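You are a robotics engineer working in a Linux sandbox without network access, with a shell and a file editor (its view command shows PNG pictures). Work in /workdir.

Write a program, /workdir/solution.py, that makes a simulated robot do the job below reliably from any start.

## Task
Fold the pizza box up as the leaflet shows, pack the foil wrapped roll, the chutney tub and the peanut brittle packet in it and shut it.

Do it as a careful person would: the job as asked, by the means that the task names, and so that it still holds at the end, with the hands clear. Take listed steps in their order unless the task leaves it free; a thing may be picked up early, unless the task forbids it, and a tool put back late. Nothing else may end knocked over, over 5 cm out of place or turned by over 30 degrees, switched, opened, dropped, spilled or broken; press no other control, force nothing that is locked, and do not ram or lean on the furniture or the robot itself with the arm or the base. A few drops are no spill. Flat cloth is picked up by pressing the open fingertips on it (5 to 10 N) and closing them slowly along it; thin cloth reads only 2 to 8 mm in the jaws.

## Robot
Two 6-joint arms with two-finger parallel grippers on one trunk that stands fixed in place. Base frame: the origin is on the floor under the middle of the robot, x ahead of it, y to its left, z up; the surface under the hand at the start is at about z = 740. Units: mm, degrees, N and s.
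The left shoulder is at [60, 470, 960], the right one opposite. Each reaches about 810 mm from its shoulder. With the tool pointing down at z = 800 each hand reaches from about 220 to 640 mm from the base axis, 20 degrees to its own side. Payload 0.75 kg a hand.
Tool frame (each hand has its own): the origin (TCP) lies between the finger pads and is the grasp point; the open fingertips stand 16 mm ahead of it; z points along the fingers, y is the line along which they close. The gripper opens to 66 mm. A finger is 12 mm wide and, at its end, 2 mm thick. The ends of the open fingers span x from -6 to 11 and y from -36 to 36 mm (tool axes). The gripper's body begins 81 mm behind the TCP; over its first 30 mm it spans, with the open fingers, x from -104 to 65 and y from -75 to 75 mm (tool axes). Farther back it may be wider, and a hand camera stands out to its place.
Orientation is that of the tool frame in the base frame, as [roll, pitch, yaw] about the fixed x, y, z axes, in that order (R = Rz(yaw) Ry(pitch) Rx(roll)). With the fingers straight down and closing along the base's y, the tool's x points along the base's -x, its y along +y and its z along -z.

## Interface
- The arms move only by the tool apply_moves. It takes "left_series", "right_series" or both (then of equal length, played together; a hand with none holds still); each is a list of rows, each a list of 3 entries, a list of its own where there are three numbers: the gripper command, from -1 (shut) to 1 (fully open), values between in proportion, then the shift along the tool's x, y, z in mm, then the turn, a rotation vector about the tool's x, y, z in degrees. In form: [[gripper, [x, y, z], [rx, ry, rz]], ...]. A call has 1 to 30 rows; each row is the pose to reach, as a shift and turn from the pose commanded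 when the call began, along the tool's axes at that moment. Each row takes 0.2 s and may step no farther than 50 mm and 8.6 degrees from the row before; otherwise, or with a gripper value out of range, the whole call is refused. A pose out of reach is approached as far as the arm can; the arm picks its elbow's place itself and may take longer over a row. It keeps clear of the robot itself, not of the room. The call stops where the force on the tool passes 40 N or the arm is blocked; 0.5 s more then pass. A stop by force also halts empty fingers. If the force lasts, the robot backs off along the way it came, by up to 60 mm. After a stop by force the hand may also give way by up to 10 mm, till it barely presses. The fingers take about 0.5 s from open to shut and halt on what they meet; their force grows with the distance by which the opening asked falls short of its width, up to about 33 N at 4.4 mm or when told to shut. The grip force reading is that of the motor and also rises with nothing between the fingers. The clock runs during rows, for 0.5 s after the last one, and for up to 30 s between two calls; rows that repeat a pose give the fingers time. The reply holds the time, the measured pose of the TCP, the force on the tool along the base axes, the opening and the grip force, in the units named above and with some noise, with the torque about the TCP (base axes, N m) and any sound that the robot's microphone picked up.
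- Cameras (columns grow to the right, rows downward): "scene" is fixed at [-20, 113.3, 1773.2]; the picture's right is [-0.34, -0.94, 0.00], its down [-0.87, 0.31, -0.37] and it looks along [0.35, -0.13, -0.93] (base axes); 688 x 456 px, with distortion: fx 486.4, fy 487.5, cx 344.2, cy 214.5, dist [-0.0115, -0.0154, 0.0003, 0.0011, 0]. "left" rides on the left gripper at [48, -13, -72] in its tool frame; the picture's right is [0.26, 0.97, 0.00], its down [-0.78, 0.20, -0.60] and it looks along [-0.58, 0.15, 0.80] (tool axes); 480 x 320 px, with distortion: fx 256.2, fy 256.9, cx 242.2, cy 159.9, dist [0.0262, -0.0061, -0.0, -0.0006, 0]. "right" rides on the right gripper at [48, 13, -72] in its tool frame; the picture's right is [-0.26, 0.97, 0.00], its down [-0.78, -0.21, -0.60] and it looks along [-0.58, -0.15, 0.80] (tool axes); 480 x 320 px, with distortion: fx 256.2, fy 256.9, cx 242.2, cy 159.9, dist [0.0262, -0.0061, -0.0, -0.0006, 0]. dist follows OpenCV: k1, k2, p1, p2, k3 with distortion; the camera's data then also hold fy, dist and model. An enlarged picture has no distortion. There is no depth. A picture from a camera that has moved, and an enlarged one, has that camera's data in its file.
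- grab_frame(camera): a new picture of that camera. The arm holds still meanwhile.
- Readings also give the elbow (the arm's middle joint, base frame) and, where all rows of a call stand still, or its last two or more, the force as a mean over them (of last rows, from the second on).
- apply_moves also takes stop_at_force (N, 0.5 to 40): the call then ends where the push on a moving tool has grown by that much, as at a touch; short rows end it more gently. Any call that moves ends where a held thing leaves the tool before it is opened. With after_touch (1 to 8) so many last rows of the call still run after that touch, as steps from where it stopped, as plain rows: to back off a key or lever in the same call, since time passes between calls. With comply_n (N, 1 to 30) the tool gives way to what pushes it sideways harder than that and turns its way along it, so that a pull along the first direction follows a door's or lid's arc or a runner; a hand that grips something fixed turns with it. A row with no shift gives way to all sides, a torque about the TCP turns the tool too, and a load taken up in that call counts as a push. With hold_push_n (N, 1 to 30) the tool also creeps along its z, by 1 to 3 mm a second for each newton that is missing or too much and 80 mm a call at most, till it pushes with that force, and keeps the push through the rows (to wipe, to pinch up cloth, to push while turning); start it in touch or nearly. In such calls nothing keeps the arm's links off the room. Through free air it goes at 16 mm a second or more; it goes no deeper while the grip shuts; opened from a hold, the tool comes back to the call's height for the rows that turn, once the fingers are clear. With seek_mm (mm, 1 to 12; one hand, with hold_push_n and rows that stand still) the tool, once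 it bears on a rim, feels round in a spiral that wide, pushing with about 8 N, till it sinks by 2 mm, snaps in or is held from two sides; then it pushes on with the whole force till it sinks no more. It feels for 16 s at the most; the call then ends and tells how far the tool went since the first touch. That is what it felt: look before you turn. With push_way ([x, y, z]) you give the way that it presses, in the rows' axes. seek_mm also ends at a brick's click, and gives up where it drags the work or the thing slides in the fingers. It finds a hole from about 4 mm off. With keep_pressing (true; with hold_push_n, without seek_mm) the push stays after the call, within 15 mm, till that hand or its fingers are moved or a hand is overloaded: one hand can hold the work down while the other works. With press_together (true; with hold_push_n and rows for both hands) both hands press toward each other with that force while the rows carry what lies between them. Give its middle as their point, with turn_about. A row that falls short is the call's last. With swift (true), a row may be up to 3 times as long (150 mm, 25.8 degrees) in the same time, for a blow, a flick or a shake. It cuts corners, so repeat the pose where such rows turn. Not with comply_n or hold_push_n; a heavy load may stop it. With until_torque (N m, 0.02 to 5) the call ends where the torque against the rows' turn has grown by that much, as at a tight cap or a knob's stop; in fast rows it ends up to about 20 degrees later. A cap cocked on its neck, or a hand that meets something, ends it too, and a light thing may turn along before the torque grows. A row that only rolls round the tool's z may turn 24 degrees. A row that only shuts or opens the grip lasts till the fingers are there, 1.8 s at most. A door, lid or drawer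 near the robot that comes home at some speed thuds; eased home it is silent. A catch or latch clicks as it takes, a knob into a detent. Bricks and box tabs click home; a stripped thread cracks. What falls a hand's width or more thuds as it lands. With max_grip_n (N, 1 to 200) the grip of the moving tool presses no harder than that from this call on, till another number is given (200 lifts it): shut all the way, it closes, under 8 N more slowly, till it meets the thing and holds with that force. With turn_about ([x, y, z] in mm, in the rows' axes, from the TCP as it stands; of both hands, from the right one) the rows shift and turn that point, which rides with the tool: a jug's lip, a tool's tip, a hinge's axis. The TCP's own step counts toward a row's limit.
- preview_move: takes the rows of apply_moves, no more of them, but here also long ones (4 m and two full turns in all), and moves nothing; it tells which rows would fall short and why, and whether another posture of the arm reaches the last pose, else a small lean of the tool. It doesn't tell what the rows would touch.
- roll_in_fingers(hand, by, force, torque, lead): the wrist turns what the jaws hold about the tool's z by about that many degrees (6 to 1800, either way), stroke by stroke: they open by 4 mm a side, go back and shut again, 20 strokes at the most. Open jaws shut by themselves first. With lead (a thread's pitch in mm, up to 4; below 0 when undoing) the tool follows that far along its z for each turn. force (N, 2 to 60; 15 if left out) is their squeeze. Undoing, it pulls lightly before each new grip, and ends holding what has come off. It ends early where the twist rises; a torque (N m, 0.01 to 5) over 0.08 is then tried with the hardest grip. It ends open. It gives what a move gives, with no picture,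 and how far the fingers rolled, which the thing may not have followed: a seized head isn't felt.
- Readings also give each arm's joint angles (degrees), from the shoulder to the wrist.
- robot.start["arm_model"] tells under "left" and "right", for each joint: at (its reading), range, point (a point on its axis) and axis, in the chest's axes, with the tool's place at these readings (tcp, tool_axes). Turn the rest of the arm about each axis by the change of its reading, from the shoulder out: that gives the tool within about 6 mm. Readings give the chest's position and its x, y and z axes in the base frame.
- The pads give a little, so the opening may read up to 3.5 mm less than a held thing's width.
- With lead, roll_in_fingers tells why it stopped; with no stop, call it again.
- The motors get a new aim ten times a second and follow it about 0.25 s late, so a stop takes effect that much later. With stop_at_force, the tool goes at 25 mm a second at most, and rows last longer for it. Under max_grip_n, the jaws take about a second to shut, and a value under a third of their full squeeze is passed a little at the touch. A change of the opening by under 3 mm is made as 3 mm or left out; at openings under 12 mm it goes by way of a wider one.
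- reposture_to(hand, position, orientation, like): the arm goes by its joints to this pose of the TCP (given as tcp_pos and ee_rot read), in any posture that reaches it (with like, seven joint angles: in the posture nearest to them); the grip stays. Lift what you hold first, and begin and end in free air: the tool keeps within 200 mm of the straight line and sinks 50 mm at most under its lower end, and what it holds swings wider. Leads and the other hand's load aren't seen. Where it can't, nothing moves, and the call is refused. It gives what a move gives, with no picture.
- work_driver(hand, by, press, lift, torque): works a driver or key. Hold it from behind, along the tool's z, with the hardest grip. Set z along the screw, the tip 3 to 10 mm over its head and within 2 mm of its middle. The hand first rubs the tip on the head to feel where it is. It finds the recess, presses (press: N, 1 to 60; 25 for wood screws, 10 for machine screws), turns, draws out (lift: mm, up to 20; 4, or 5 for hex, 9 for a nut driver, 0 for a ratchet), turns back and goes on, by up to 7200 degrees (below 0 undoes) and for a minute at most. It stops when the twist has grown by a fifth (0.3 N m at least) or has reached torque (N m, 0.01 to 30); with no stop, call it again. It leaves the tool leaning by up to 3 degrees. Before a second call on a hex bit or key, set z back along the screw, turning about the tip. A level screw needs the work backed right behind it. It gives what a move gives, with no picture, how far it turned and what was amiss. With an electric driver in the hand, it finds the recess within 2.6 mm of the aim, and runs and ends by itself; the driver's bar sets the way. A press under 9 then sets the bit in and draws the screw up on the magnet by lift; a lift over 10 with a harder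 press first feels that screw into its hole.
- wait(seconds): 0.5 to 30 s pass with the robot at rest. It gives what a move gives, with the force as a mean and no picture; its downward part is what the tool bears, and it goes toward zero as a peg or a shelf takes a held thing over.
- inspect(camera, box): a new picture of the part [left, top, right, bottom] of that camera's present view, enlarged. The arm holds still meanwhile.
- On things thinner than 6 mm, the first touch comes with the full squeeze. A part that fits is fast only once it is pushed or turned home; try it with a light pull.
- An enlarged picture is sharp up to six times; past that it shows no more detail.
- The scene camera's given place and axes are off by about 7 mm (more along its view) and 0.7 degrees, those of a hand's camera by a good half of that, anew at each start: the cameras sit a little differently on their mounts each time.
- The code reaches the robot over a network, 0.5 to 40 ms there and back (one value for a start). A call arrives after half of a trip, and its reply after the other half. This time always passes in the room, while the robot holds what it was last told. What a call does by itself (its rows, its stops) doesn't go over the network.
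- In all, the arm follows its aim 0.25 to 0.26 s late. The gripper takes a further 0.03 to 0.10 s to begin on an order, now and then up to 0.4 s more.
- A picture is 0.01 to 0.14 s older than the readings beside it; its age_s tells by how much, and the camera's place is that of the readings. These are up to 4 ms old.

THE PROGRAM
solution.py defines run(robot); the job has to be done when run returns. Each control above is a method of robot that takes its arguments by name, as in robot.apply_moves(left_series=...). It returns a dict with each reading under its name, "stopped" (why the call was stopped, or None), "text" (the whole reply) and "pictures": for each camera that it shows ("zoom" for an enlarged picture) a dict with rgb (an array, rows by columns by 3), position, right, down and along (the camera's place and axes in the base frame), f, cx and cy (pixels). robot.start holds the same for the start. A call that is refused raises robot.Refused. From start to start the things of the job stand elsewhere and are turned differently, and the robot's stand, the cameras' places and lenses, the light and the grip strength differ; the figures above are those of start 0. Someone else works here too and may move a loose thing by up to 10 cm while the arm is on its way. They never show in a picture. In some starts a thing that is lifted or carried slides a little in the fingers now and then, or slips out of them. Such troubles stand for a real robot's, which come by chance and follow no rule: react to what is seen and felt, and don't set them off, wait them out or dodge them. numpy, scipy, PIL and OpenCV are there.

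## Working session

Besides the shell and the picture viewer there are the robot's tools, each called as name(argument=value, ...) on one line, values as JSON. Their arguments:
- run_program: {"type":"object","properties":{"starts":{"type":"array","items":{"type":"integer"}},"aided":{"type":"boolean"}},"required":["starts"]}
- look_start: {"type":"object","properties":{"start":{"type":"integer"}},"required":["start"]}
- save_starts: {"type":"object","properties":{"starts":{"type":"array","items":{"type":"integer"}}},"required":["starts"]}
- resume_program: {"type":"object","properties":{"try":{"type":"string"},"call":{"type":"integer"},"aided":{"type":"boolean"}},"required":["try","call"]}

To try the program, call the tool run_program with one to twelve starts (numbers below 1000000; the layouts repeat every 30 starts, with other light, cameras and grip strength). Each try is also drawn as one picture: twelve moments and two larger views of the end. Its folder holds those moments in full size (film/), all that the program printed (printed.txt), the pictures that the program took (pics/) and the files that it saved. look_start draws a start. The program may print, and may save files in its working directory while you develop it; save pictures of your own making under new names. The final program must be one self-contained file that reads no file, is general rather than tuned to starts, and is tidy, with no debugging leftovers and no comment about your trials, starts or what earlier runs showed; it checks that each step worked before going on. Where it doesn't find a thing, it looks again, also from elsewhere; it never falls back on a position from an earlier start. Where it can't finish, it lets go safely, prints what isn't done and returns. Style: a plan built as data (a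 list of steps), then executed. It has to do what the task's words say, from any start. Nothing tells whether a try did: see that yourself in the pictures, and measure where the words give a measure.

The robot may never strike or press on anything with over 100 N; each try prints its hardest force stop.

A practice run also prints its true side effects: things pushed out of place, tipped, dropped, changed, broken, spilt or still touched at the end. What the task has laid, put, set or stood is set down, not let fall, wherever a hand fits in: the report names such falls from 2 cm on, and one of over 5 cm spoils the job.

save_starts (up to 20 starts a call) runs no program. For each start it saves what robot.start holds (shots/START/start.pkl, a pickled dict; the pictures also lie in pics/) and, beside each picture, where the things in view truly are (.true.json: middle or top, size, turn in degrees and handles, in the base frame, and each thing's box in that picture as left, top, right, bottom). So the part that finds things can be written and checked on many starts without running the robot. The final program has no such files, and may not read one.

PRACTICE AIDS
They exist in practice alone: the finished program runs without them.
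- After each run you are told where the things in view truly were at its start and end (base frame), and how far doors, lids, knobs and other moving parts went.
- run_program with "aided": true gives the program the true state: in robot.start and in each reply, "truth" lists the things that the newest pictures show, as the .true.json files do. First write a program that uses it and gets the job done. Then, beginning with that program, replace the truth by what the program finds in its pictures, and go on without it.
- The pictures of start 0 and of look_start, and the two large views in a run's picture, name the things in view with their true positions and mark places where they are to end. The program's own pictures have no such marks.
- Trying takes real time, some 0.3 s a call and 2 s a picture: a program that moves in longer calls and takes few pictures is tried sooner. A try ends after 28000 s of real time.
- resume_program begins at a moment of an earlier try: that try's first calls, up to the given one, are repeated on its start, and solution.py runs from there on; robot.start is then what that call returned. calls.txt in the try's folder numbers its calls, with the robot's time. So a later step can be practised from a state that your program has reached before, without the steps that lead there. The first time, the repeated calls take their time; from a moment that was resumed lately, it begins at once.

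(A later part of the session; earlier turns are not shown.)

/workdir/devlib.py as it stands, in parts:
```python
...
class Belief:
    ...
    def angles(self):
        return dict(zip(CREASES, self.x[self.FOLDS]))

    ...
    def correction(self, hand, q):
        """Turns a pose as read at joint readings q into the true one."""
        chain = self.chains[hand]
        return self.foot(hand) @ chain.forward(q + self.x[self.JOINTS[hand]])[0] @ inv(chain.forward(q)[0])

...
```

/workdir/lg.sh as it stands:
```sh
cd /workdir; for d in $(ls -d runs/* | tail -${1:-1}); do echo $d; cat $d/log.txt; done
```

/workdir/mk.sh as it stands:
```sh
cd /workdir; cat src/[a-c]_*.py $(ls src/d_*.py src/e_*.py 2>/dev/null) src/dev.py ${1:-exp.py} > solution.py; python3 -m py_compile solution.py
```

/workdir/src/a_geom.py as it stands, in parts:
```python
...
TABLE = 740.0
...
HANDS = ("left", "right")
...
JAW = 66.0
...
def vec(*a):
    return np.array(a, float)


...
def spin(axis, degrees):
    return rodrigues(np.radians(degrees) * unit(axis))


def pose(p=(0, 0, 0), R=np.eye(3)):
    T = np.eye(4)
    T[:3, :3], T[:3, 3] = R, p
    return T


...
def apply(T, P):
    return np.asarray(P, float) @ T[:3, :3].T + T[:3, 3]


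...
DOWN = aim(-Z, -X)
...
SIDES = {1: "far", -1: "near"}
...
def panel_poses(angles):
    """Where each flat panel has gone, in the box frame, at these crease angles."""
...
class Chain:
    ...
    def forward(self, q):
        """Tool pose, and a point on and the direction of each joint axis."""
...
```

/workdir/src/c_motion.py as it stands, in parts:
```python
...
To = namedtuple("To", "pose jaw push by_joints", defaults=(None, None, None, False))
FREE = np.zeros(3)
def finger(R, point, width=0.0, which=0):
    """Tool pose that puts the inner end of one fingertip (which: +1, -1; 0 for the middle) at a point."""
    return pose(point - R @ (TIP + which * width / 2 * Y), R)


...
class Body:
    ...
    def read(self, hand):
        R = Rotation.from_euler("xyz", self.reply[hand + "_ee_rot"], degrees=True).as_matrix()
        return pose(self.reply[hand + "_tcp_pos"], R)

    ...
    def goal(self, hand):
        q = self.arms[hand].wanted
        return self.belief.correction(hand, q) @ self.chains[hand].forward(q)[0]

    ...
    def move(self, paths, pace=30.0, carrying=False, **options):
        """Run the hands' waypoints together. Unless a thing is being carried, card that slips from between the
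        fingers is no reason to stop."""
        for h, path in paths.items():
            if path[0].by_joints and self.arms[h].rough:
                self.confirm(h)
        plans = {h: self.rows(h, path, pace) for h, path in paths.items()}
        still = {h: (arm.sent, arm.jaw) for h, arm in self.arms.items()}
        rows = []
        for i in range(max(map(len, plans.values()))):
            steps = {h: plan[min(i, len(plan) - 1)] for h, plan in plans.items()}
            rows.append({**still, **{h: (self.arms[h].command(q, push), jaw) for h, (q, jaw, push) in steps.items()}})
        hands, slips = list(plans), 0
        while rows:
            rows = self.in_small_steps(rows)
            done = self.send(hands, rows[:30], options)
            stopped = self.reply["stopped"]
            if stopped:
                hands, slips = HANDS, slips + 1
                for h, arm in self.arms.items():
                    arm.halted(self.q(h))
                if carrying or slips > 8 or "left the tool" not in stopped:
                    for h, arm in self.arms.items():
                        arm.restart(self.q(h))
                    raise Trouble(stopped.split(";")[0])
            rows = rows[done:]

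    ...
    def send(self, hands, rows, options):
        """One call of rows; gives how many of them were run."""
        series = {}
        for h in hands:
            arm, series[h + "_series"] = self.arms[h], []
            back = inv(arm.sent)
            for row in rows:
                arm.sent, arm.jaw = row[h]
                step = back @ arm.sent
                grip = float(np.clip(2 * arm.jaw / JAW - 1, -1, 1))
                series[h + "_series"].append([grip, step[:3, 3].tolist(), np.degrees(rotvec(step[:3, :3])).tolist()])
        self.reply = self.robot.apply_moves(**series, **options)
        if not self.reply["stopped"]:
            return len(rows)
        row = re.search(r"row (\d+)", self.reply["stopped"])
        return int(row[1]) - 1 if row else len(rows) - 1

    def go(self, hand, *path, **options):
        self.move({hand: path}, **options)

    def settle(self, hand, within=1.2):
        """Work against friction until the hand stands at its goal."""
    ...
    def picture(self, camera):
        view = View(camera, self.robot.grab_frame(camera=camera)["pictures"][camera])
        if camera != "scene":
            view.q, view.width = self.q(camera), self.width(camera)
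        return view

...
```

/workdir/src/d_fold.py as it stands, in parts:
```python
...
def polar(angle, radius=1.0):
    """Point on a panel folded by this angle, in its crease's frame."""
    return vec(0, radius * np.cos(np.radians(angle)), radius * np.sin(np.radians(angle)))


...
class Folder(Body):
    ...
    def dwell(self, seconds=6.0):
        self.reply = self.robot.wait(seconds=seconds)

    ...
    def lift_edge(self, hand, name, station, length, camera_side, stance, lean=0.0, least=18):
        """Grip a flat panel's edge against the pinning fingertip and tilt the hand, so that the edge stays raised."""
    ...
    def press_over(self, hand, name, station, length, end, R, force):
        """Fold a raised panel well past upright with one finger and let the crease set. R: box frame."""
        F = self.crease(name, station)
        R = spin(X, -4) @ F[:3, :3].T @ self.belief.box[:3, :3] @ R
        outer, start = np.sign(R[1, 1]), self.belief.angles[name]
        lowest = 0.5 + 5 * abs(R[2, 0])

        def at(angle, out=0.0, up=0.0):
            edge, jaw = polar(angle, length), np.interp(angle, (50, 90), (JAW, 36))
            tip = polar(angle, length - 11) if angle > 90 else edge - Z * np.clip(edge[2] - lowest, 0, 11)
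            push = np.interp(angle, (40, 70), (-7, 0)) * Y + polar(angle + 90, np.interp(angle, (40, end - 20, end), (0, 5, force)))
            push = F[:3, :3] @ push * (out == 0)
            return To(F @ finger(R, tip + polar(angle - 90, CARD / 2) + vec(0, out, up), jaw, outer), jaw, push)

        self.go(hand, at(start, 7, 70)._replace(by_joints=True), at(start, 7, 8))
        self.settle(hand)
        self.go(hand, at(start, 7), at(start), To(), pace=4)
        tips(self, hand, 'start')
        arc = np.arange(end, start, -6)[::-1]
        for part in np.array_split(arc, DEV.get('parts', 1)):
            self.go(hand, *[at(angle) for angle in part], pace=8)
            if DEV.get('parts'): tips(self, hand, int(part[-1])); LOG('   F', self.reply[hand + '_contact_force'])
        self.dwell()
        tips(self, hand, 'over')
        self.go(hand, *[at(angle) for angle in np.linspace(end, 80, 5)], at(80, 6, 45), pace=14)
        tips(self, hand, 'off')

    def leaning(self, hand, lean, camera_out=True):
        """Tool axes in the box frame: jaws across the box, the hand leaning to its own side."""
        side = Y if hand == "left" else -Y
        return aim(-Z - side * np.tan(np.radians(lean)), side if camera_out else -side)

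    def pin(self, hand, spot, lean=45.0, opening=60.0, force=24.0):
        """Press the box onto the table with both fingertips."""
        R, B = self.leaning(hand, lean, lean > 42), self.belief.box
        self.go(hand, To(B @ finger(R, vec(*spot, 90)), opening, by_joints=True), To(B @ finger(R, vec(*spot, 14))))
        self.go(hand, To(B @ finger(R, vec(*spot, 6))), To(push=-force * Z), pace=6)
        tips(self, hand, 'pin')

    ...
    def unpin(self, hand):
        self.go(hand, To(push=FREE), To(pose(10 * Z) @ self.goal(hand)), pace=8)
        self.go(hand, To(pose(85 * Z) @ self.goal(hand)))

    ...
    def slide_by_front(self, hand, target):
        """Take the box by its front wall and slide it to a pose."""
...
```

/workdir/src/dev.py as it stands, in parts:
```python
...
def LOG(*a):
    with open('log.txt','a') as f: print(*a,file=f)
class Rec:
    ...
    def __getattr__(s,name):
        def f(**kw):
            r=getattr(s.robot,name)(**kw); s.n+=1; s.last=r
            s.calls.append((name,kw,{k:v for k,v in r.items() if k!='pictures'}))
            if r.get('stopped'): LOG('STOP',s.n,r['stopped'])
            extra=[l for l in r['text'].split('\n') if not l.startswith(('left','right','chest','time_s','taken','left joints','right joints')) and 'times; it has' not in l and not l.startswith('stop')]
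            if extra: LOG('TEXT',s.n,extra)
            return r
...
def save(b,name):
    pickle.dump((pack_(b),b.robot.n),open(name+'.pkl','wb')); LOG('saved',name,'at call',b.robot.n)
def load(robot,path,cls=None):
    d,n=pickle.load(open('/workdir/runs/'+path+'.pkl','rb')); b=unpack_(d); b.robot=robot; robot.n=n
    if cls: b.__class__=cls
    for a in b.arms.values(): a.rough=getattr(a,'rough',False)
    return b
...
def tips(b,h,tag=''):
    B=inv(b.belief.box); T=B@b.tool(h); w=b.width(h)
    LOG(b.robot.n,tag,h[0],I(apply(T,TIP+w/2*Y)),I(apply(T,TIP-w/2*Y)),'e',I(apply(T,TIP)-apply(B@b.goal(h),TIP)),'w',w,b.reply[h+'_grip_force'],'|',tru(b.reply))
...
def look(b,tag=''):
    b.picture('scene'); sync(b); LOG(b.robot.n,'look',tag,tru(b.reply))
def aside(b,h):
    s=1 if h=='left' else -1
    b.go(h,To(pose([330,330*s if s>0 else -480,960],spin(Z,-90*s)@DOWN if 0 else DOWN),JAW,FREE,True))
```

View /workdir/start0/pics/000_scene.png

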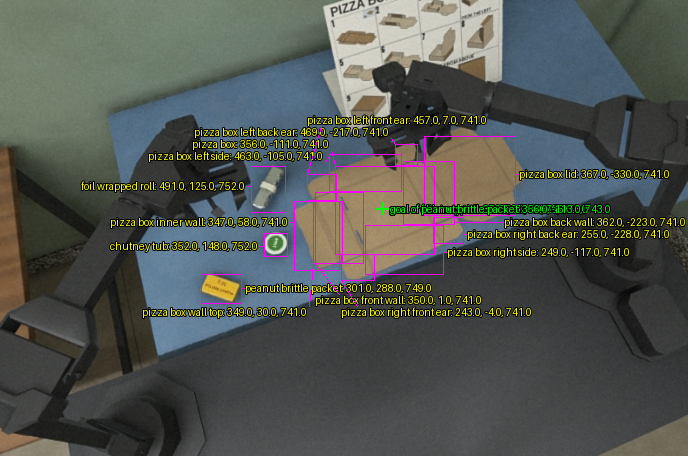

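```bash
cd /workdir; python3 - <<'E'
import pickle,numpy as np
C=pickle.load(open('runs/057_start28/calls.pkl','rb'))
for i,(n,kw,r) in enumerate(C):
    print(212+i,n,{k:(len(v) if 'series' in k else v) for k,v in kw.items()}, r.get('time_s'), r.get('left_tcp_pos'), r.get('left_grip_width'), r.get('left_grip_force'), r.get('left_contact_force'),r.get('stopped'))
E
```

```text
212 apply_moves {'right_series': 20} 474.9 [385.3, -20.5, 851.7] 30.0 0.1 [0.8, 0.4, -5.6] None
213 grab_frame {'camera': 'scene'} None None None None None None
214 apply_moves {'left_series': 5} 475.7 [386.2, -21.3, 854.4] 33.0 0.1 [17.1, -25.0, -1.2] None
215 apply_moves {'left_series': 1} 476.4 [386.1, -21.3, 854.6] 33.0 0.0 [16.1, -24.3, -1.2] None
216 apply_moves {'left_series': 1} 477.2 [386.0, -21.3, 854.7] 33.0 0.0 [0.3, -1.2, -4.8] None
217 apply_moves {'left_series': 1} 477.9 [385.9, -21.6, 855.2] 33.0 0.1 [1.2, -0.6, -3.8] None
218 apply_moves {'left_series': 3, 'max_grip_n': 20} 479.9 [386.3, -22.6, 855.9] 0.0 20.0 [16.0, -22.8, -0.9] None
219 apply_moves {'left_series': 13} 483.1 [394.5, 122.3, 867.4] 0.0 20.1 [10.4, -11.1, -3.6] None
220 apply_moves {'left_series': 1} 483.8 [394.4, 125.1, 864.5] 0.0 20.1 [4.6, -4.3, 1.2] None
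221 apply_moves {'left_series': 1} 484.5 [393.2, 124.6, 863.8] 0.0 20.6 [3.9, -3.4, 0.7] None
222 apply_moves {'left_series': 1} 485.3 [392.9, 124.9, 863.4] 0.0 19.9 [6.1, -5.4, 0.9] None
223 apply_moves {'left_series': 5} 487.0 [392.8, 125.4, 926.2] 34.0 0.0 [0.5, -0.6, -6.3] None
224 apply_moves {'left_series': 8} 489.2 [357.3, 332.3, 1041.4] 65.9 0.1 [9.2, -4.6, 1.9] None
225 grab_frame {'camera': 'scene'} None None None None None None
226 apply_moves {'right_series': 22} 492.6 [356.3, 332.8, 1041.2] 65.9 0.0 [2.7, -0.9, 1.2] stopped in row 14 (right hand): the force on the tool passed its limit at 57 N (the readings are from after the stop); the commanded pose is now the measured one
```

View /workdir/runs/057_start28/film.png

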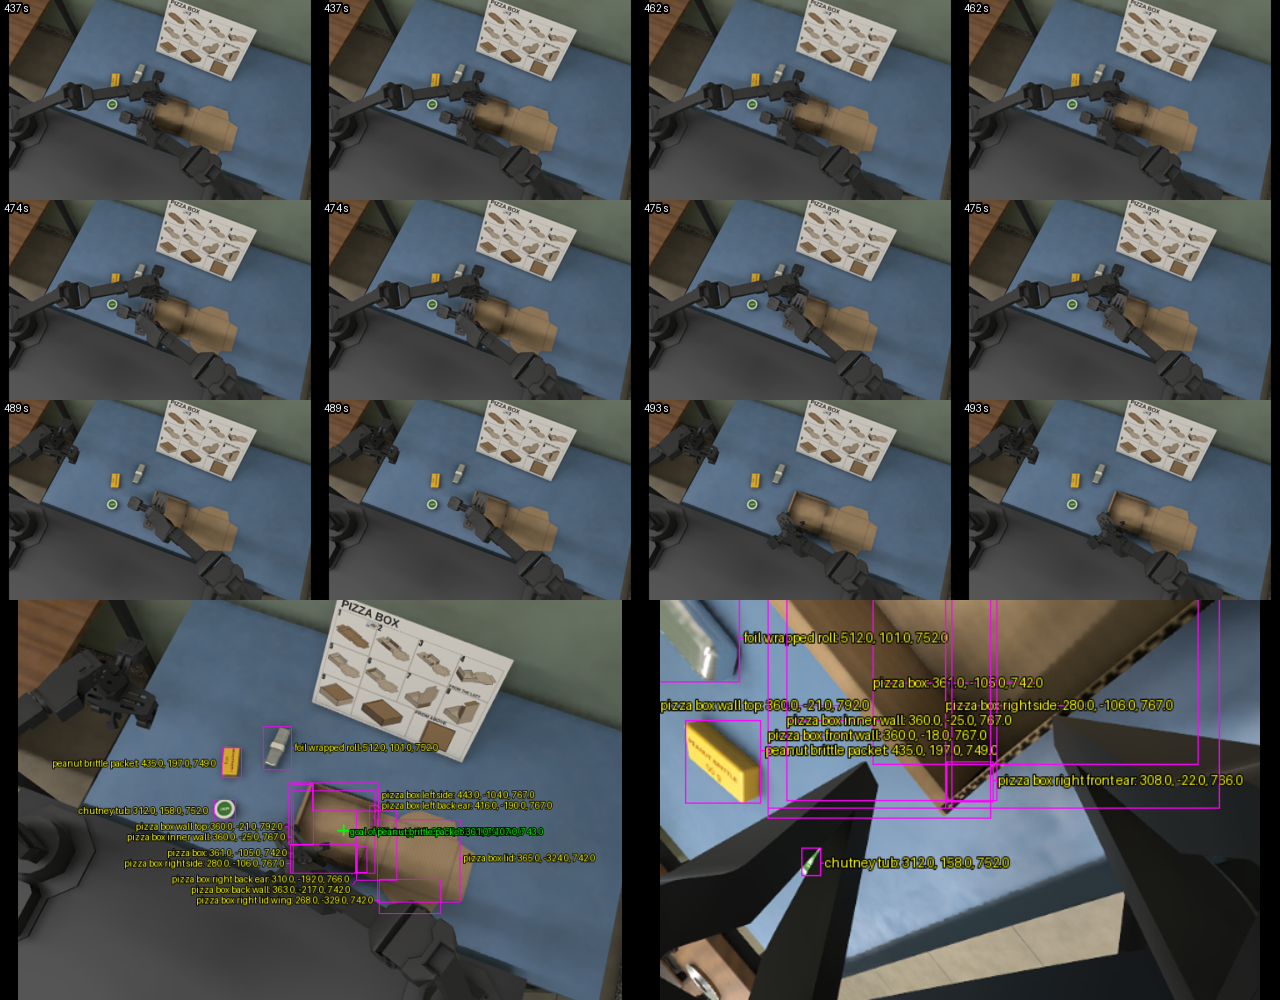

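```bash
cd /workdir; tail -30 runs/056_start28/calls.txt | cut -c1-150; echo; tail -22 runs/057_start28/calls.txt | cut -c1-150; cat runs/056_start28/log.txt | tail -20; sed -n '/^def main/,$p' runs/056_start28/solution.py
```

```text
182 412.1 s wait
183 413.6 s apply_moves
184 414.8 s apply_moves
185 414.8 s grab_frame
186 421.9 s apply_moves
187 424.1 s apply_moves
188 424.8 s apply_moves
189 425.6 s apply_moves
190 426.3 s apply_moves
191 428.1 s apply_moves
192 429.1 s apply_moves
193 431.4 s apply_moves
194 433.3 s apply_moves
195 435.3 s apply_moves
196 437.2 s apply_moves
197 441.7 s wait
198 443.7 s apply_moves
199 448.2 s wait
200 449.6 s apply_moves
201 455.1 s wait
202 456.5 s apply_moves
203 462.0 s wait
204 463.1 s apply_moves
205 468.7 s wait
206 468.7 s grab_frame
207 468.8 s grab_frame
208 471.0 s apply_moves
209 472.1 s apply_moves
210 473.9 s apply_moves
211 473.9 s grab_frame

205 468.7 s wait
206 468.7 s grab_frame
207 468.8 s grab_frame
208 471.0 s apply_moves
209 472.1 s apply_moves
210 473.9 s apply_moves
211 473.9 s grab_frame
212 474.9 s apply_moves
213 474.9 s grab_frame
214 475.7 s apply_moves
215 476.4 s apply_moves
216 477.2 s apply_moves
217 477.9 s apply_moves
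218 479.9 s apply_moves
219 483.1 s apply_moves
220 483.8 s apply_moves
221 484.5 s apply_moves
222 485.3 s apply_moves
223 487.0 s apply_moves
224 489.2 s apply_moves
225 489.2 s grab_frame
226 492.6 s apply_moves
TEXT 198 ['heard: click, click']
198 w10 r -55,78,53 -55,78,53 e 0,-3,-1 w 0.0 0.0 | 361,-105,741 1 t0 ns=89 fs=89 front=90 top=82 inner=98 nfe=90 ffe=90 nbe=84 fbe=85 
    [-1.2, -3.8, 29.8] [-10.7, 17.1, -1.1] 9.9 0.9
199 dw r -55,78,53 -55,78,53 e 0,-3,-1 w 0.0 0.0 | 360,-106,741 1 t0 top=85 inner=95 
    [-0.7, -3.2, 28.6] [3.1, -5.6, 0.6] 9.9 1.0
200 34 r -55,78,52 -55,78,52 e 0,-3,-2 w 0.0 0.0 | 
    [-0.2, -3.3, 29.9] [2.9, -3.4, 0.3] 9.9 0.6
201 dw r -54,78,52 -54,78,52 e 1,-3,-2 w 0.0 0.1 | top=91 inner=90 
    [0.5, -2.5, 30.9] [-1.3, 2.8, 0.1] 9.9 1.7
202 38 r -54,77,52 -54,77,52 e 1,-4,-2 w 0.0 0.2 | 
    [1.2, 1.0, 34.8] [-1.2, 2.7, 0.3] 9.9 1.2
203 dw r -54,77,52 -54,77,52 e 1,-4,-2 w 0.0 0.1 | top=94 inner=87 
    [0.2, 0.1, 36.0] [-1.5, 2.7, -0.2] 9.9 1.0
204 42 r -54,77,52 -54,77,52 e 1,-4,-2 w 0.0 0.1 | 
    [-2.1, -6.4, 34.4] [-1.2, 1.3, -0.6] 9.9 0.6
205 dw r -54,77,52 -54,77,52 e 1,-4,-2 w 0.0 0.0 | 
    [-1.3, -5.3, 36.7] [0.0, 1.4, -1.5] 9.9 0.3
saved pressed at call 205
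211 off r -57,77,149 -57,77,149 e -2,-3,0 w 0.0 0.2 | 360,-107,741 0 t0 
saved front at call 211
def main(robot):
    b=load(robot,'055_start28/pressed',Folder); bel=b.belief; h='right'
    def rep(tag): tips(b,h,tag); LOG('   ',b.reply['right_contact_force'],b.reply['left_contact_force'],b.width('left'),b.reply['left_grip_force'])
    b.go('left',To(jaw=10),To(),To(),To(),max_grip_n=200); rep('w10')
    b.dwell(4); rep('dw')
    for i in range(3):
        F=np.linalg.norm(b.reply['right_contact_force']); p=-b.arms[h].push[2]
        b.go(h,To(push=-(p+np.clip(36.5-F,0,4))*Z),To(),To(),pace=4); rep(round(p))
        b.dwell(5); rep('dw')
    save(b,'pressed')
    b.picture('right'); b.picture('left')
    b.unpin('right'); b.go('left',To(jaw=30),To(),To(pose(70*Z)@b.goal('left'))); b.picture('scene'); tips(b,h,'off')
    save(b,'front')
```

```bash
cd /workdir; python3 - <<'E'
import pickle,numpy as np
C=pickle.load(open('runs/057_start28/calls.pkl','rb'))
for i in (0,2,6):
    print(C[i][2]['text']); print({k:v for k,v in C[i][2].items() if k not in('text','truth') and not k.startswith(('left','right','chest'))})
print(np.round([r[1]+r[2] for r in C[2][1]['left_series']],1))
print(np.round([r[1]+r[2] for r in C[0][1]['right_series']],1)[::4])
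E
```

```text
time_s: 474.9
left_tcp_pos: [385.3, -20.5, 851.7]
left_ee_rot: [-177.7, -1.3, 179.7]
left_contact_force: [0.8, 0.4, -5.6]
left_wrist_torque: [-0.19, -0.25, 0.06]
left_grip_width: 30.0
left_grip_force: 0.1
left_joint angles: [55.6, 57.6, 0.0, 36.0, 2.4, 85.3, 55.2]
left_elbow: [220.8, 233.9, 1069.9]
right_tcp_pos: [327.2, -67.9, 908.0]
right_ee_rot: [-158.2, 8.2, -91.9]
right_contact_force: [6.4, 12.0, -3.3]
right_wrist_torque: [0.26, -0.19, 0.16]
right_grip_width: 6.1
right_grip_force: 0.1
right_joint angles: [63.0, 19.2, 0.0, 96.9, -21.7, 49.2, -11.4]
right_elbow: [129.8, -332.0, 1224.1]
right hand out of reach, approached as far as the arm can: row 2 (row 2: the arm would meet the other arm; short by 13.0 mm and 2.0 degrees)
right joints allow a turn about the tool's z of: [0.0, -160.0]
chest position: [0.0, -0.2, 959.9]
chest axes: [[1.0, 0.0, 0.0], [0.0, 1.0, 0.0], [0.0, 0.0, 1.0]]
{'stopped': None, 'time_s': 474.9}
time_s: 475.7
left_tcp_pos: [386.2, -21.3, 854.4]
left_ee_rot: [-177.5, -1.0, 179.9]
left_contact_force: [17.1, -25.0, -1.2]
left_wrist_torque: [0.28, 0.1, 0.01]
left_grip_width: 33.0
left_grip_force: 0.1
left_joint angles: [55.7, 57.4, 0.0, 35.9, 2.3, 85.2, 55.4]
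left_elbow: [220.7, 235.0, 1070.9]
left hand out of reach, approached as far as the arm can: row 1 (row 1: the arm would meet the other arm; short by 15.0 mm and 1.0 degrees)
right_tcp_pos: [327.3, -68.3, 908.3]
right_ee_rot: [-158.3, 8.3, -92.1]
right_contact_force: [6.2, 11.7, -3.0]
right_wrist_torque: [0.23, -0.15, 0.18]
right_grip_width: 6.1
right_grip_force: 0.1
right_joint angles: [63.0, 19.1, 0.0, 96.9, -21.7, 49.3, -11.3]
right_elbow: [129.8, -332.0, 1224.1]
left joints allow a turn about the tool's z of: [230.0, -120.0]
chest position: [0.0, -0.2, 959.9]
chest axes: [[1.0, 0.0, 0.0], [0.0, 1.0, 0.0], [0.0, 0.0, 1.0]]
{'stopped': None, 'time_s': 475.7}
time_s: 479.9
left_tcp_pos: [386.3, -22.6, 855.9]
left_ee_rot: [-177.1, -0.8, 179.9]
left_contact_force: [16.0, -22.8, -0.9]
left_mean force: [9.58, -13.27, -2.25]
left_wrist_torque: [0.26, 0.17, -0.02]
left_grip_width: 0.0
left_grip_force: 20.0
left_joint angles: [55.7, 57.3, 0.0, 35.8, 2.3, 85.0, 55.4]
left_elbow: [220.0, 235.0, 1071.9]
right_tcp_pos: [327.5, -69.2, 908.8]
right_ee_rot: [-158.3, 8.3, -92.2]
right_contact_force: [4.6, 8.2, -3.3]
right_mean force: [4.45, 9.56, -3.35]
right_wrist_torque: [0.21, -0.14, 0.13]
right_grip_width: 6.1
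right_grip_force: 0.0
right_joint angles: [62.9, 19.0, 0.0, 97.1, -21.6, 49.3, -11.2]
right_elbow: [129.9, -332.7, 1224.2]
left joints allow a turn about the tool's z of: [90.0, -120.0]
chest position: [0.0, -0.2, 959.9]
chest axes: [[1.0, 0.0, 0.0], [0.0, 1.0, 0.0], [0.0, 0.0, 1.0]]
{'stopped': None, 'time_s': 479.9}
[[14.1 -0.6  5.  -0.4  0.4  0.4]
 [26.7 -1.6  5.5 -0.4  0.5  0.8]
 [27.7  1.6 30.  -1.3  1.   0.7]
 [28.6  4.8 54.5 -2.1  1.5  0.6]
 [28.6  6.9 84.4 -2.1  1.4  0.5]]
[[ 27.5 -16.3   4.9  -0.8   2.7   4.4]
 [133.3 -74.2  -5.9  -2.6  10.5  22.6]
 [236.9 -98.1 -28.8  -4.6  17.   41. ]
 [327.7 -92.3 -59.7  -6.8  22.2  59.4]
 [398.3 -64.2 -93.8  -9.2  25.8  77.9]]
```

```bash
cd /workdir
python3 - <<'E'
import re
p='/workdir/src/c_motion.py'; s=open(p).read()
s=s.replace('''        self.reply = self.robot.apply_moves(**series, **options)
        if not self.reply["stopped"]:
''','''        self.reply = self.robot.apply_moves(**series, **options)
        short = re.search(r"\\w+ hand out of reach.*", self.reply["text"])
        if short and not self.reply["stopped"]:
            self.reply["stopped"] = short[0]
        if not self.reply["stopped"]:
''')
s=s.replace('''        still = {h: (arm.sent''','''        watch(self, plans)
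        still = {h: (arm.sent''')
open(p,'w').write(s)
p='/workdir/src/dev.py'; s=open(p).read()
s=s.replace("if not l.startswith(('left','right','chest','time_s','taken','left joints','right joints'))","if not l.startswith(('left_','right_','chest','time_s','taken','left joints','right joints'))")
s+='''
def _boxpts(x0,x1,y0,y1,z0,z1,st=9):
    g=[np.linspace(a,b,max(2,int(abs(b-a)/st)+1)) for a,b in((x0,x1),(y0,y1),(z0,z1))]
    P=np.array(np.meshgrid(*g)).reshape(3,-1).T
    return P[(np.isin(P[:,0],(x0,x1)))|(np.isin(P[:,1],(y0,y1)))|(np.isin(P[:,2],(z0,z1)))]
_HB=np.vstack([_boxpts(-20,20,-78,78,-100,-72),_boxpts(20,60,-25,25,-92,-66),_boxpts(-104,-40,-22,22,-150,-100),_boxpts(-35,35,-35,35,-200,-100)])
def hand_pts(T,w):
    F=[]
    for z in np.arange(16,-73,-8):
        hx=np.interp(z,(-45,16),(27,5)); t=np.interp(z,(-45,16),(21,2.5))
        F+=[(x+2.5*(z>0),s*(w/2+y),z) for s in(1,-1) for x in(-hx,0,hx) for y in(0,t)]
    return apply(T,np.vstack([F,_HB]))
def arm_pts(b,h,q,w):
    T,pts,_=b.chains[h].forward(q); C=b.belief.correction(h,q)
    return hand_pts(C@T,w),np.linspace(pts[2],pts[4],14)
def clearance(b,st):
    (a,fa),(c,fc)=[arm_pts(b,h,*st[h]) for h in HANDS]; ta=cKDTree(a)
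    return min(ta.query(c)[0].min(),ta.query(fc)[0].min()-30,cKDTree(c).query(fa)[0].min()-30)
def watch(b,plans):
    if not DEV.get('watch',1): return
    n=max(map(len,plans.values())); worst=(99,0)
    for i in sorted(set(range(0,n,2))|{n-1}):
        st={h:(a.wanted,a.jaw) for h,a in b.arms.items()}
        st.update({h:p[min(i,len(p)-1)][:2] for h,p in plans.items()})
        if np.linalg.norm(b.chains['left'].forward(st['left'][0])[0][:3,3]-b.chains['right'].forward(st['right'][0])[0][:3,3])<330: worst=min(worst,(clearance(b,st),i))
    if worst[0]<28: LOG('   CLEAR',b.robot.n+1,'%.0f at %d/%d'%(*worst,n))
'''
open(p,'w').write(s)
E
cat > exp.py <<'E'

def main(robot):
    b=load(robot,'056_start28/pressed',Folder); bel=b.belief; h='right'
    b.go(h,To(push=FREE),To(pose(25*Z)@b.goal(h)),pace=8); b.go(h,To(pose([0,-120,30])@b.goal(h)))
    aside(b,'right'); b.go('left',To(jaw=30),To(),To(pose(70*Z)@b.goal('left'))); look(b)
    save(b,'front')
    b.slide_by_front('left',pose([365,45,TABLE])); aside(b,'left'); look(b,'slid')
    save(b,'slid')
    for name,st,L,cam in (('near wing',-240,42.6,-Y),('far wing',-240,42.6,-Y),('flap',0,43,-X)):
        for i in range(4):
            b.lift_edge(h,name,st,L,cam,9); look(b,name)
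            if bel.angles[name]>10: break
    save(b,'lifted')
E
sh mk.sh
```

```text
(no output)
```

resume_program(try="056_start28", call=205, aided=true)

```text
start 28: the program ran to its end; ended at 616 s after 78 calls; force stops 0; side effects: none; picture: runs/058_start28/film.png
truly, at the start (base frame, mm): pizza box middle [367.0, -97.0, 741.0], turned -177.0 degrees; foil wrapped roll middle [512.0, 101.0, 752.0], turned -179.0 degrees; pizza box inside top [367.0, -99.0, 743.0], turned -177.0 degrees; chutney tub middle [312.0, 158.0, 752.0], turned 116.0 degrees; peanut brittle packet middle [435.0, 197.0, 749.0], turned -162.0 degrees; pizza box right side middle [260.0, -103.0, 741.0], turned to -0.0 degrees (shut 90.0, open 0.0); pizza box back wall middle [374.0, -209.0, 741.0], turned to -0.0 degrees (shut 90.0, open 0.0); pizza box right back ear middle [267.0, -215.0, 741.0], turned to 0.0 degrees (shut 90.0, open 0.0); pizza box front wall middle [361.0, 15.0, 741.0], turned to -0.0 degrees (shut 90.0, open 0.0); pizza box left side middle [474.0, -91.0, 741.0], turned to -0.0 degrees (shut 90.0, open 0.0); pizza box right front ear middle [254.0, 9.0, 741.0], turned to -0.0 degrees (shut 90.0, open 0.0); pizza box wall top middle [359.0, 44.0, 741.0], turned to -0.0 degrees (shut 90.0, open 0.0); pizza box left back ear middle [480.0, -202.0, 741.0], turned to 0.0 degrees (shut 90.0, open 0.0); pizza box inner wall middle [357.0, 73.0, 741.0], turned to -0.0 degrees (shut 90.0, open 0.0); pizza box lid middle [380.0, -316.0, 741.0], turned to 0.0 degrees (shut 90.0, open 0.0); pizza box left front ear middle [467.0, 22.0, 741.0], turned to -0.0 degrees (shut 90.0, open 0.0)
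truly, at the end (base frame, mm): pizza box middle [370.0, 64.0, 742.0], turned -177.0 degrees; foil wrapped roll middle [515.0, 102.0, 752.0], turned -179.0 degrees; pizza box inside top [370.0, 62.0, 743.0], turned -177.0 degrees; chutney tub middle [310.0, 174.0, 752.0], turned 118.0 degrees; peanut brittle packet middle [435.0, 197.0, 749.0], turned -162.0 degrees; pizza box lid flap middle [386.0, -256.0, 748.0], turned to 19.3 degrees (shut 90.0, open 0.0); pizza box lid middle [381.0, -155.0, 741.0], turned to 0.0 degrees (shut 90.0, open 0.0); pizza box left lid wing middle [476.0, -154.0, 748.0], turned to 20.5 degrees (shut 90.0, open 0.0); pizza box right lid wing middle [285.0, -163.0, 746.0], turned to 12.3 degrees (shut 90.0, open 0.0); pizza box back wall middle [375.0, -48.0, 742.0], turned to -0.0 degrees (shut 90.0, open 0.0); pizza box left back ear middle [427.0, -19.0, 767.0], turned to 84.7 degrees (shut 90.0, open 0.0); pizza box right back ear middle [321.0, -25.0, 767.0], turned to 84.2 degrees (shut 90.0, open 0.0); pizza box wall top middle [366.0, 147.0, 793.0], turned to 89.4 degrees (shut 90.0, open 0.0); pizza box front wall middle [366.0, 151.0, 767.0], turned to 89.4 degrees (shut 90.0, open 0.0); pizza box inner wall middle [366.0, 143.0, 767.0], turned to 89.8 degrees (shut 90.0, open 0.0); pizza box left side middle [452.0, 68.0, 767.0], turned to 89.6 degrees (shut 90.0, open 0.0)
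truly, parts that move: pizza box right side turns from 90 (shut) to 0 (open) degrees: -0 at the start, -0 to 91.2 on the way, 89.7 at the end; pizza box back wall turns from 90 (shut) to 0 (open) degrees: -0 at the start, -0.2 to -0 on the way, -0 at the end; pizza box right back ear turns from 90 (shut) to 0 (open) degrees: 0 at the start, 0 to 84.3 on the way, 84.2 at the end; pizza box front wall turns from 90 (shut) to 0 (open) degrees: -0 at the start, -0 to 90.5 on the way, 89.4 at the end; pizza box left side turns from 90 (shut) to 0 (open) degrees: -0 at the start, -0 to 90.5 on the way, 89.6 at the end; pizza box right front ear turns from 90 (shut) to 0 (open) degrees: -0 at the start, -0 to -0 on the way, -0 at the end; pizza box wall top turns from 90 (shut) to 0 (open) degrees: -0 at the start, -0 to 93.9 on the way, 89.4 at the end; pizza box left back ear turns from 90 (shut) to 0 (open) degrees: 0 at the start, 0 to 84.8 on the way, 84.7 at the end
```

```bash
sh /workdir/lg.sh
```

```text
runs/058_start28
   CLEAR 206 11 at 0/10
   CLEAR 207 14 at 0/5
210 look  360,-108,741 0 t0 ns=90 fs=90 front=90 top=93 inner=87 nbe=84 fbe=85 
saved front at call 210
222 look slid 365,45,741 0 t0 top=90 inner=90 
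saved slid at call 222
229 grip 51.6 r -118,-242,0 -68,-242,2 e 1,-2,-1 w 50.0 9.7 | 366,46,742 0 t0 
230 18 49.3 r -110,-240,15 -70,-240,2 e 1,0,-2 w 42.0 0.1 | 367,46,742 0 t0 nw=3 
233 look near wing 370,48,742 1 t0 
240 grip 51.4 r -119,-241,0 -68,-241,2 e 1,-1,-1 w 51.0 7.7 | 
241 24 49.6 r -109,-239,20 -70,-239,3 e 1,1,-2 w 42.8 0.0 | 374,50,742 2 t0 nw=12 
244 look near wing 375,52,742 2 t0 
250 grip 51.6 r 68,-242,2 120,-243,-1 e 0,-2,-1 w 51.2 7.3 | 375,51,742 2 t0 
251 18 50.5 r 69,-243,2 116,-243,17 e 0,-3,-1 w 49.8 9.4 | fw=25 
254 look far wing 374,51,742 2 t0 fw=8 
258 grip 50.9 r 68,-239,2 120,-239,-1 e 1,1,-1 w 51.9 9.3 | 375,52,742 2 t0 
259 31 49.4 r 72,-239,3 110,-240,25 e 2,1,-2 w 44.1 3.5 | 374,52,742 2 t0 fw=45 
262 look far wing 372,51,742 2 t0 fw=20 
268 grip 51.9 r -1,-293,2 -2,-345,-1 e -1,-2,-1 w 51.7 9.0 | 372,50,742 2 t0 
269 19 51.0 r -1,-298,2 -1,-341,17 e -1,-4,-1 w 46.2 6.3 | flap=24 
272 look flap 371,54,742 3 t0 flap=8 
279 grip 51.3 r -1,-290,2 -1,-342,0 e -1,1,-1 w 52.9 7.6 | 371,55,742 2 t0 
280 31 50.4 r -1,-295,3 -1,-332,25 e -1,-1,-2 w 43.0 1.0 | 371,59,741 2 t0 flap=39 
283 look flap 370,64,742 3 t0 flap=19 
saved lifted at call 283
```

```bash
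cd /workdir
cat > exp.py <<'E'

def main(robot):
    b=load(robot,'058_start28/lifted',Folder); bel=b.belief; h='right'
    aside(b,h); look(b)
    for s in (-1,1):
        b.pin('left',(-15*s,-190),40,44)
        b.press_over(h,SIDES[s]+' wing',-252,42.6,156,b.leaning(h,35),8)
        b.picture('right')
        b.unpin('left'); look(b,'wing')
    save(b,'wings')
E
sh mk.sh
```

```text
(no output)
```

resume_program(try="058_start28", call=283, aided=true)

```text
start 28: the program ran to its end; ended at 679 s after 27 calls; force stops 0; side effects: none; picture: runs/059_start28/film.png
truly, at the start (base frame, mm): pizza box middle [367.0, -97.0, 741.0], turned -177.0 degrees; foil wrapped roll middle [512.0, 101.0, 752.0], turned -179.0 degrees; pizza box inside top [367.0, -99.0, 743.0], turned -177.0 degrees; chutney tub middle [312.0, 158.0, 752.0], turned 116.0 degrees; peanut brittle packet middle [435.0, 197.0, 749.0], turned -162.0 degrees; pizza box right side middle [260.0, -103.0, 741.0], turned to -0.0 degrees (shut 90.0, open 0.0); pizza box back wall middle [374.0, -209.0, 741.0], turned to -0.0 degrees (shut 90.0, open 0.0); pizza box right back ear middle [267.0, -215.0, 741.0], turned to 0.0 degrees (shut 90.0, open 0.0); pizza box front wall middle [361.0, 15.0, 741.0], turned to -0.0 degrees (shut 90.0, open 0.0); pizza box left side middle [474.0, -91.0, 741.0], turned to -0.0 degrees (shut 90.0, open 0.0); pizza box right front ear middle [254.0, 9.0, 741.0], turned to -0.0 degrees (shut 90.0, open 0.0); pizza box wall top middle [359.0, 44.0, 741.0], turned to -0.0 degrees (shut 90.0, open 0.0); pizza box left back ear middle [480.0, -202.0, 741.0], turned to 0.0 degrees (shut 90.0, open 0.0); pizza box inner wall middle [357.0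, 73.0, 741.0], turned to -0.0 degrees (shut 90.0, open 0.0); pizza box lid middle [380.0, -316.0, 741.0], turned to 0.0 degrees (shut 90.0, open 0.0); pizza box left front ear middle [467.0, 22.0, 741.0], turned to -0.0 degrees (shut 90.0, open 0.0)
truly, at the end (base frame, mm): pizza box middle [375.0, 69.0, 742.0], turned -176.0 degrees; foil wrapped roll middle [515.0, 102.0, 752.0], turned -179.0 degrees; pizza box inside top [375.0, 67.0, 743.0], turned -176.0 degrees; chutney tub middle [311.0, 179.0, 752.0], turned 121.0 degrees; peanut brittle packet middle [435.0, 197.0, 749.0], turned -162.0 degrees; pizza box left lid wing middle [467.0, -149.0, 761.0], turned to 86.5 degrees (shut 90.0, open 0.0); pizza box lid middle [389.0, -150.0, 741.0], turned to 0.0 degrees (shut 90.0, open 0.0); pizza box right lid wing middle [312.0, -158.0, 761.0], turned to 89.4 degrees (shut 90.0, open 0.0); pizza box lid flap middle [395.0, -251.0, 748.0], turned to 19.3 degrees (shut 90.0, open 0.0); pizza box back wall middle [382.0, -43.0, 741.0], turned to -0.0 degrees (shut 90.0, open 0.0); pizza box right back ear middle [327.0, -21.0, 767.0], turned to 84.2 degrees (shut 90.0, open 0.0); pizza box left back ear middle [434.0, -14.0, 767.0], turned to 84.6 degrees (shut 90.0, open 0.0); pizza box right side middle [294.0, 63.0, 767.0], turned to 89.5 degrees (shut 90.0, open 0.0); pizza box left side middle [457.0, 74.0, 767.0], turned to 89.5 degrees (shut 90.0, open 0.0); pizza box wall top middle [370.0, 152.0, 793.0], turned to 89.3 degrees (shut 90.0, open 0.0); pizza box inner wall middle [370.0, 148.0, 767.0], turned to 89.9 degrees (shut 90.0, open 0.0)
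truly, parts that move: pizza box right side turns from 90 (shut) to 0 (open) degrees: -0 at the start, -0 to 89.7 on the way, 89.5 at the end; pizza box back wall turns from 90 (shut) to 0 (open) degrees: -0 at the start, -0.2 to -0 on the way, -0 at the end; pizza box right back ear turns from 90 (shut) to 0 (open) degrees: 0 at the start, 0 to 84.3 on the way, 84.2 at the end; pizza box front wall turns from 90 (shut) to 0 (open) degrees: -0 at the start, -0 to 90.5 on the way, 89.4 at the end; pizza box left side turns from 90 (shut) to 0 (open) degrees: -0 at the start, -0 to 89.7 on the way, 89.5 at the end; pizza box right front ear turns from 90 (shut) to 0 (open) degrees: -0 at the start, -0 to 90 on the way, 89.6 at the end; pizza box wall top turns from 90 (shut) to 0 (open) degrees: -0 at the start, -0 to 93.9 on the way, 89.3 at the end; pizza box left back ear turns from 90 (shut) to 0 (open) degrees: 0 at the start, 0 to 84.8 on the way, 84.6 at the end
```

```bash
sh /workdir/lg.sh
```

```text
runs/059_start28
285 look  370,64,742 3 t0 ns=90 fs=90 front=89 top=89 inner=90 nfe=90 nbe=84 fw=20 nw=12 flap=19 
287 pin l -11,-191,4 33,-191,4 e -4,-1,-2 w 43.7 0.0 | fbe=85 
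289 start r -124,-251,3 -59,-251,7 e -5,1,-1 w 64.7 3.8 | 
291 over r -53,-245,14 -16,-245,17 e -4,7,-1 w 37.2 1.6 | 375,69,742 4 t0 nw=152 
292 off r -93,-249,74 -49,-249,77 e -1,3,-3 w 43.9 0.1 | nw=89 
296 look wing 
298 pin l -39,-190,4 4,-190,4 e -2,0,-2 w 43.7 0.1 | 
303 start r 50,-250,8 116,-250,3 e -2,2,-1 w 65.9 0.3 | 375,70,742 4 t0 
305 over r 15,-252,21 52,-252,19 e 3,0,4 w 36.8 1.6 | 375,69,742 3 t0 fw=148 
306 off r 46,-251,79 89,-251,76 e -2,1,-1 w 43.5 0.0 | fw=86 
310 look wing 375,69,742 4 t0 
saved wings at call 310
```

```bash
cd /workdir
python3 - <<'E'
p='/workdir/src/d_fold.py'; s=open(p).read()
old=s[s.index("        lowest = 0.5 + 5 * abs(R[2, 0])"):s.index("            push = np.interp(angle, (40, 70), (-7, 0))")]
new='''        lowest, face = 0.5 + 5 * abs(R[2, 0]), min(90, np.degrees(np.arctan2(-R[2, 2], -R[1, 2])))

        def at(angle, out=0.0, up=0.0):
            edge, jaw = polar(angle, length), np.interp(angle, (50, 90), (JAW, 36))
            tip = polar(angle, length - 11)
            if angle < face:
                tip = edge - polar(face, np.clip((edge[2] - lowest) / polar(face)[2], 0, 11))
'''
s=s.replace(old,new)
s+='''
    def lift_lid(self, hand):
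        """Take the lid by a wing and swing it up with the back wall."""
        B, grip = self.belief.box, finger(self.leaning(hand, 40, False), vec(-77, -222, 27))

        def at(angle, jaw=None):
            return To(B @ panel_poses(dict(back=angle))["lid"] @ grip, jaw)

        back = pose(-55 * grip[:3, 2])
        self.go(hand, To(B @ back @ grip, 26, by_joints=True), at(0))
        self.settle(hand)
        self.go(hand, To(jaw=0), To(), To(), max_grip_n=10)
        tips(self, hand, 'wing')
        self.go(hand, *[at(angle) for angle in np.linspace(0, 60, 7)], pace=12)
        self.dwell()
        tips(self, hand, 'up')
        self.go(hand, at(45), at(30), To(jaw=26), To(), To(), pace=12)
        self.go(hand, To(self.goal(hand) @ pose(-55 * Z)))
'''
open(p,'w').write(s)
E
cat > exp.py <<'E'

def main(robot):
    b=load(robot,'059_start28/wings',Folder); bel=b.belief; h='right'
    b.go(h,To(pose([0,-100,30])@b.goal(h)))
    b.pin('left',(0,-185),40,44)
    b.press_over(h,'flap',0,43,166,spin(X,30)@DOWN,8)
    b.go(h,To(pose([0,-100,30])@b.goal(h)))
    b.unpin('left'); look(b,'flap')
    save(b,'flap')
    b.pin('left',(0,10),20)
    b.lift_lid(h); aside(b,h); look(b,'lid')
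    save(b,'lid')
E
sh mk.sh
```

```text
(no output)
```

resume_program(try="059_start28", call=310, aided=true)

```text
start 28: the program ran to its end; ended at 747 s after 28 calls; force stops 0; side effects: snack box is still touched; picture: runs/060_start28/film.png
truly, at the start (base frame, mm): pizza box middle [367.0, -97.0, 741.0], turned -177.0 degrees; foil wrapped roll middle [512.0, 101.0, 752.0], turned -179.0 degrees; pizza box inside top [367.0, -99.0, 743.0], turned -177.0 degrees; chutney tub middle [312.0, 158.0, 752.0], turned 116.0 degrees; peanut brittle packet middle [435.0, 197.0, 749.0], turned -162.0 degrees; pizza box right side middle [260.0, -103.0, 741.0], turned to -0.0 degrees (shut 90.0, open 0.0); pizza box back wall middle [374.0, -209.0, 741.0], turned to -0.0 degrees (shut 90.0, open 0.0); pizza box right back ear middle [267.0, -215.0, 741.0], turned to 0.0 degrees (shut 90.0, open 0.0); pizza box front wall middle [361.0, 15.0, 741.0], turned to -0.0 degrees (shut 90.0, open 0.0); pizza box left side middle [474.0, -91.0, 741.0], turned to -0.0 degrees (shut 90.0, open 0.0); pizza box right front ear middle [254.0, 9.0, 741.0], turned to -0.0 degrees (shut 90.0, open 0.0); pizza box wall top middle [359.0, 44.0, 741.0], turned to -0.0 degrees (shut 90.0, open 0.0); pizza box left back ear middle [480.0, -202.0, 741.0], turned to 0.0 degrees (shut 90.0, open 0.0); pizza box inner wall middle [357.0, 73.0, 741.0], turned to -0.0 degrees (shut 90.0, open 0.0); pizza box lid middle [380.0, -316.0, 741.0], turned to 0.0 degrees (shut 90.0, open 0.0); pizza box left front ear middle [467.0, 22.0, 741.0], turned to -0.0 degrees (shut 90.0, open 0.0)
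truly, at the end (base frame, mm): pizza box middle [375.0, 68.0, 741.0], turned -176.0 degrees; foil wrapped roll middle [515.0, 102.0, 752.0], turned -179.0 degrees; pizza box inside top [375.0, 67.0, 743.0], turned -176.0 degrees; chutney tub middle [311.0, 179.0, 752.0], turned 121.0 degrees; peanut brittle packet middle [435.0, 197.0, 749.0], turned -162.0 degrees; pizza box inner wall middle [370.0, 148.0, 767.0], turned to 90.1 degrees (shut 90.0, open 0.0); pizza box front wall middle [370.0, 155.0, 767.0], turned to 89.4 degrees (shut 90.0, open 0.0); pizza box wall top middle [370.0, 152.0, 793.0], turned to 89.1 degrees (shut 90.0, open 0.0); pizza box right side middle [294.0, 63.0, 767.0], turned to 89.4 degrees (shut 90.0, open 0.0); pizza box left side middle [457.0, 74.0, 767.0], turned to 89.4 degrees (shut 90.0, open 0.0); pizza box right back ear middle [328.0, -20.0, 767.0], turned to 86.4 degrees (shut 90.0, open 0.0); pizza box left back ear middle [434.0, -13.0, 767.0], turned to 86.9 degrees (shut 90.0, open 0.0); pizza box back wall middle [382.0, -42.0, 750.0], turned to 18.8 degrees (shut 90.0, open 0.0); pizza box lid middle [389.0, -144.0, 782.0], turned to -1.4 degrees (shut 90.0, open 0.0); pizza box right lid wing middle [312.0, -146.0, 802.0], turned to 89.4 degrees (shut 90.0, open 0.0); pizza box left lid wing middle [467.0, -136.0, 802.0], turned to 86.4 degrees (shut 90.0, open 0.0)
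truly, parts that move: pizza box right side turns from 90 (shut) to 0 (open) degrees: -0 at the start, -0 to 89.6 on the way, 89.4 at the end; pizza box back wall turns from 90 (shut) to 0 (open) degrees: -0 at the start, -0.1 to 55.3 on the way, 18.8 at the end; pizza box right back ear turns from 90 (shut) to 0 (open) degrees: 0 at the start, 0 to 87.1 on the way, 86.4 at the end; pizza box front wall turns from 90 (shut) to 0 (open) degrees: -0 at the start, -0 to 89.4 on the way, 89.4 at the end; pizza box left side turns from 90 (shut) to 0 (open) degrees: -0 at the start, -0 to 89.6 on the way, 89.4 at the end; pizza box right front ear turns from 90 (shut) to 0 (open) degrees: -0 at the start, -0 to -0 on the way, -0 at the end; pizza box wall top turns from 90 (shut) to 0 (open) degrees: -0 at the start, -0 to 89.4 on the way, 89.1 at the end; pizza box left back ear turns from 90 (shut) to 0 (open) degrees: 0 at the start, 0 to 86.9 on the way, 86.9 at the end
```

```bash
sh /workdir/lg.sh
```

```text
runs/060_start28
313 pin l -19,-183,4 24,-183,4 e 3,2,-2 w 43.7 0.1 | 375,68,741 4 t0 ns=90 fs=90 front=89 top=89 inner=90 nbe=84 fw=86 nw=89 flap=19 
318 start r 0,-277,44 -1,-331,7 e -1,4,2 w 65.9 0.2 | 375,68,742 4 t0 flap=6 
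320 over r 0,-238,29 0,-268,9 e 0,2,-1 w 35.9 0.0 | flap=14 
321 off r 1,-276,101 1,-312,77 e 1,1,0 w 43.0 0.1 | 
325 look flap 
saved flap at call 325
327 pin l -32,15,2 28,15,2 e -2,5,-4 w 59.6 0.4 | 375,68,741 4 t0 
332 wing r -78,-222,27 -80,-222,27 e -2,0,0 w 2.3 11.3 | 
334 up r -78,-133,130 -80,-133,130 e -2,-1,-1 w 2.3 11.3 | back=55 lid=6 nbe=87 
338 look lid back=19 lid=-1 
saved lid at call 338
```

```bash
cd /workdir
python3 - <<'E'
p='/workdir/src/d_fold.py'; s=open(p).read()
s=s.replace("+ vec(0, out, up), jaw, outer), jaw, push)","+ out * Y + polar(face, up), jaw, outer), jaw, push)")
s+='''
    def on_lid(self, hand, back, lid, off=0.0, force=0.0, station=-283.0):
        """Waypoint with both fingertips on the outside of the lid."""
        B, T = self.belief.box, panel_poses(dict(back=back, lid=lid))["lid"]
        R = self.leaning(hand, np.interp(back + lid, (100, 180), (60, 30)))
        return To(B @ finger(R, apply(T, (0, station, -off))), 50, force * (B @ T)[:3, 2])
'''
open(p,'w').write(s)
E
cat > exp.py <<'E'

def main(robot):
    b=load(robot,'059_start28/wings',Folder); bel=b.belief; h='right'
    b.go(h,To(pose([0,-100,30])@b.goal(h)))
    b.pin('left',(0,-185),40,44)
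    b.press_over(h,'flap',0,43,166,spin(X,30)@DOWN,8)
    b.go(h,To(pose([0,-100,30])@b.goal(h)))
    b.unpin('left'); look(b,'flap')
    save(b,'flap')
    b.pin('left',(0,10),20)
    b.lift_lid(h); aside(b,h); look(b,'lid')
    save(b,'lid')
    a=bel.angles['back']
    b.go(h,b.on_lid(h,a,0,-60,0,-370)._replace(by_joints=True),b.on_lid(h,a,0,20,0,-330)); b.go(h,b.on_lid(h,a,0,20),pace=10)
    for st in ((35,4),(50,10),(65,18),(80,26)):
        b.go(h,b.on_lid(h,*st,4),pace=10); tips(b,h,st)
    save(b,'half')
    b.go('left',To(push=FREE),To(pose(10*Z)@b.goal('left')),pace=8); b.go('left',To(pose([0,15,65])@b.goal('left')),To(pose([0,150,90])@b.goal('left')))
    b.picture('scene'); tips(b,h,'free')
    for st in ((88,38),(90,50),(90,62),(90,72),(90,82),(90,90)):
        b.go(h,b.on_lid(h,*st,3),pace=8); b.picture('scene'); tips(b,h,st)
    b.go(h,b.on_lid(h,90,90,3,8),pace=4); b.dwell(6); tips(b,h,'press')
    save(b,'press')
    b.go(h,To(push=FREE),b.on_lid(h,90,90,15),pace=4); tips(b,h,'off')
    b.go(h,b.on_lid(h,90,90,80),pace=10); aside(b,h); look(b,'end'); b.dwell(10); look(b,'end')
E
sh mk.sh
```

```text
(no output)
```

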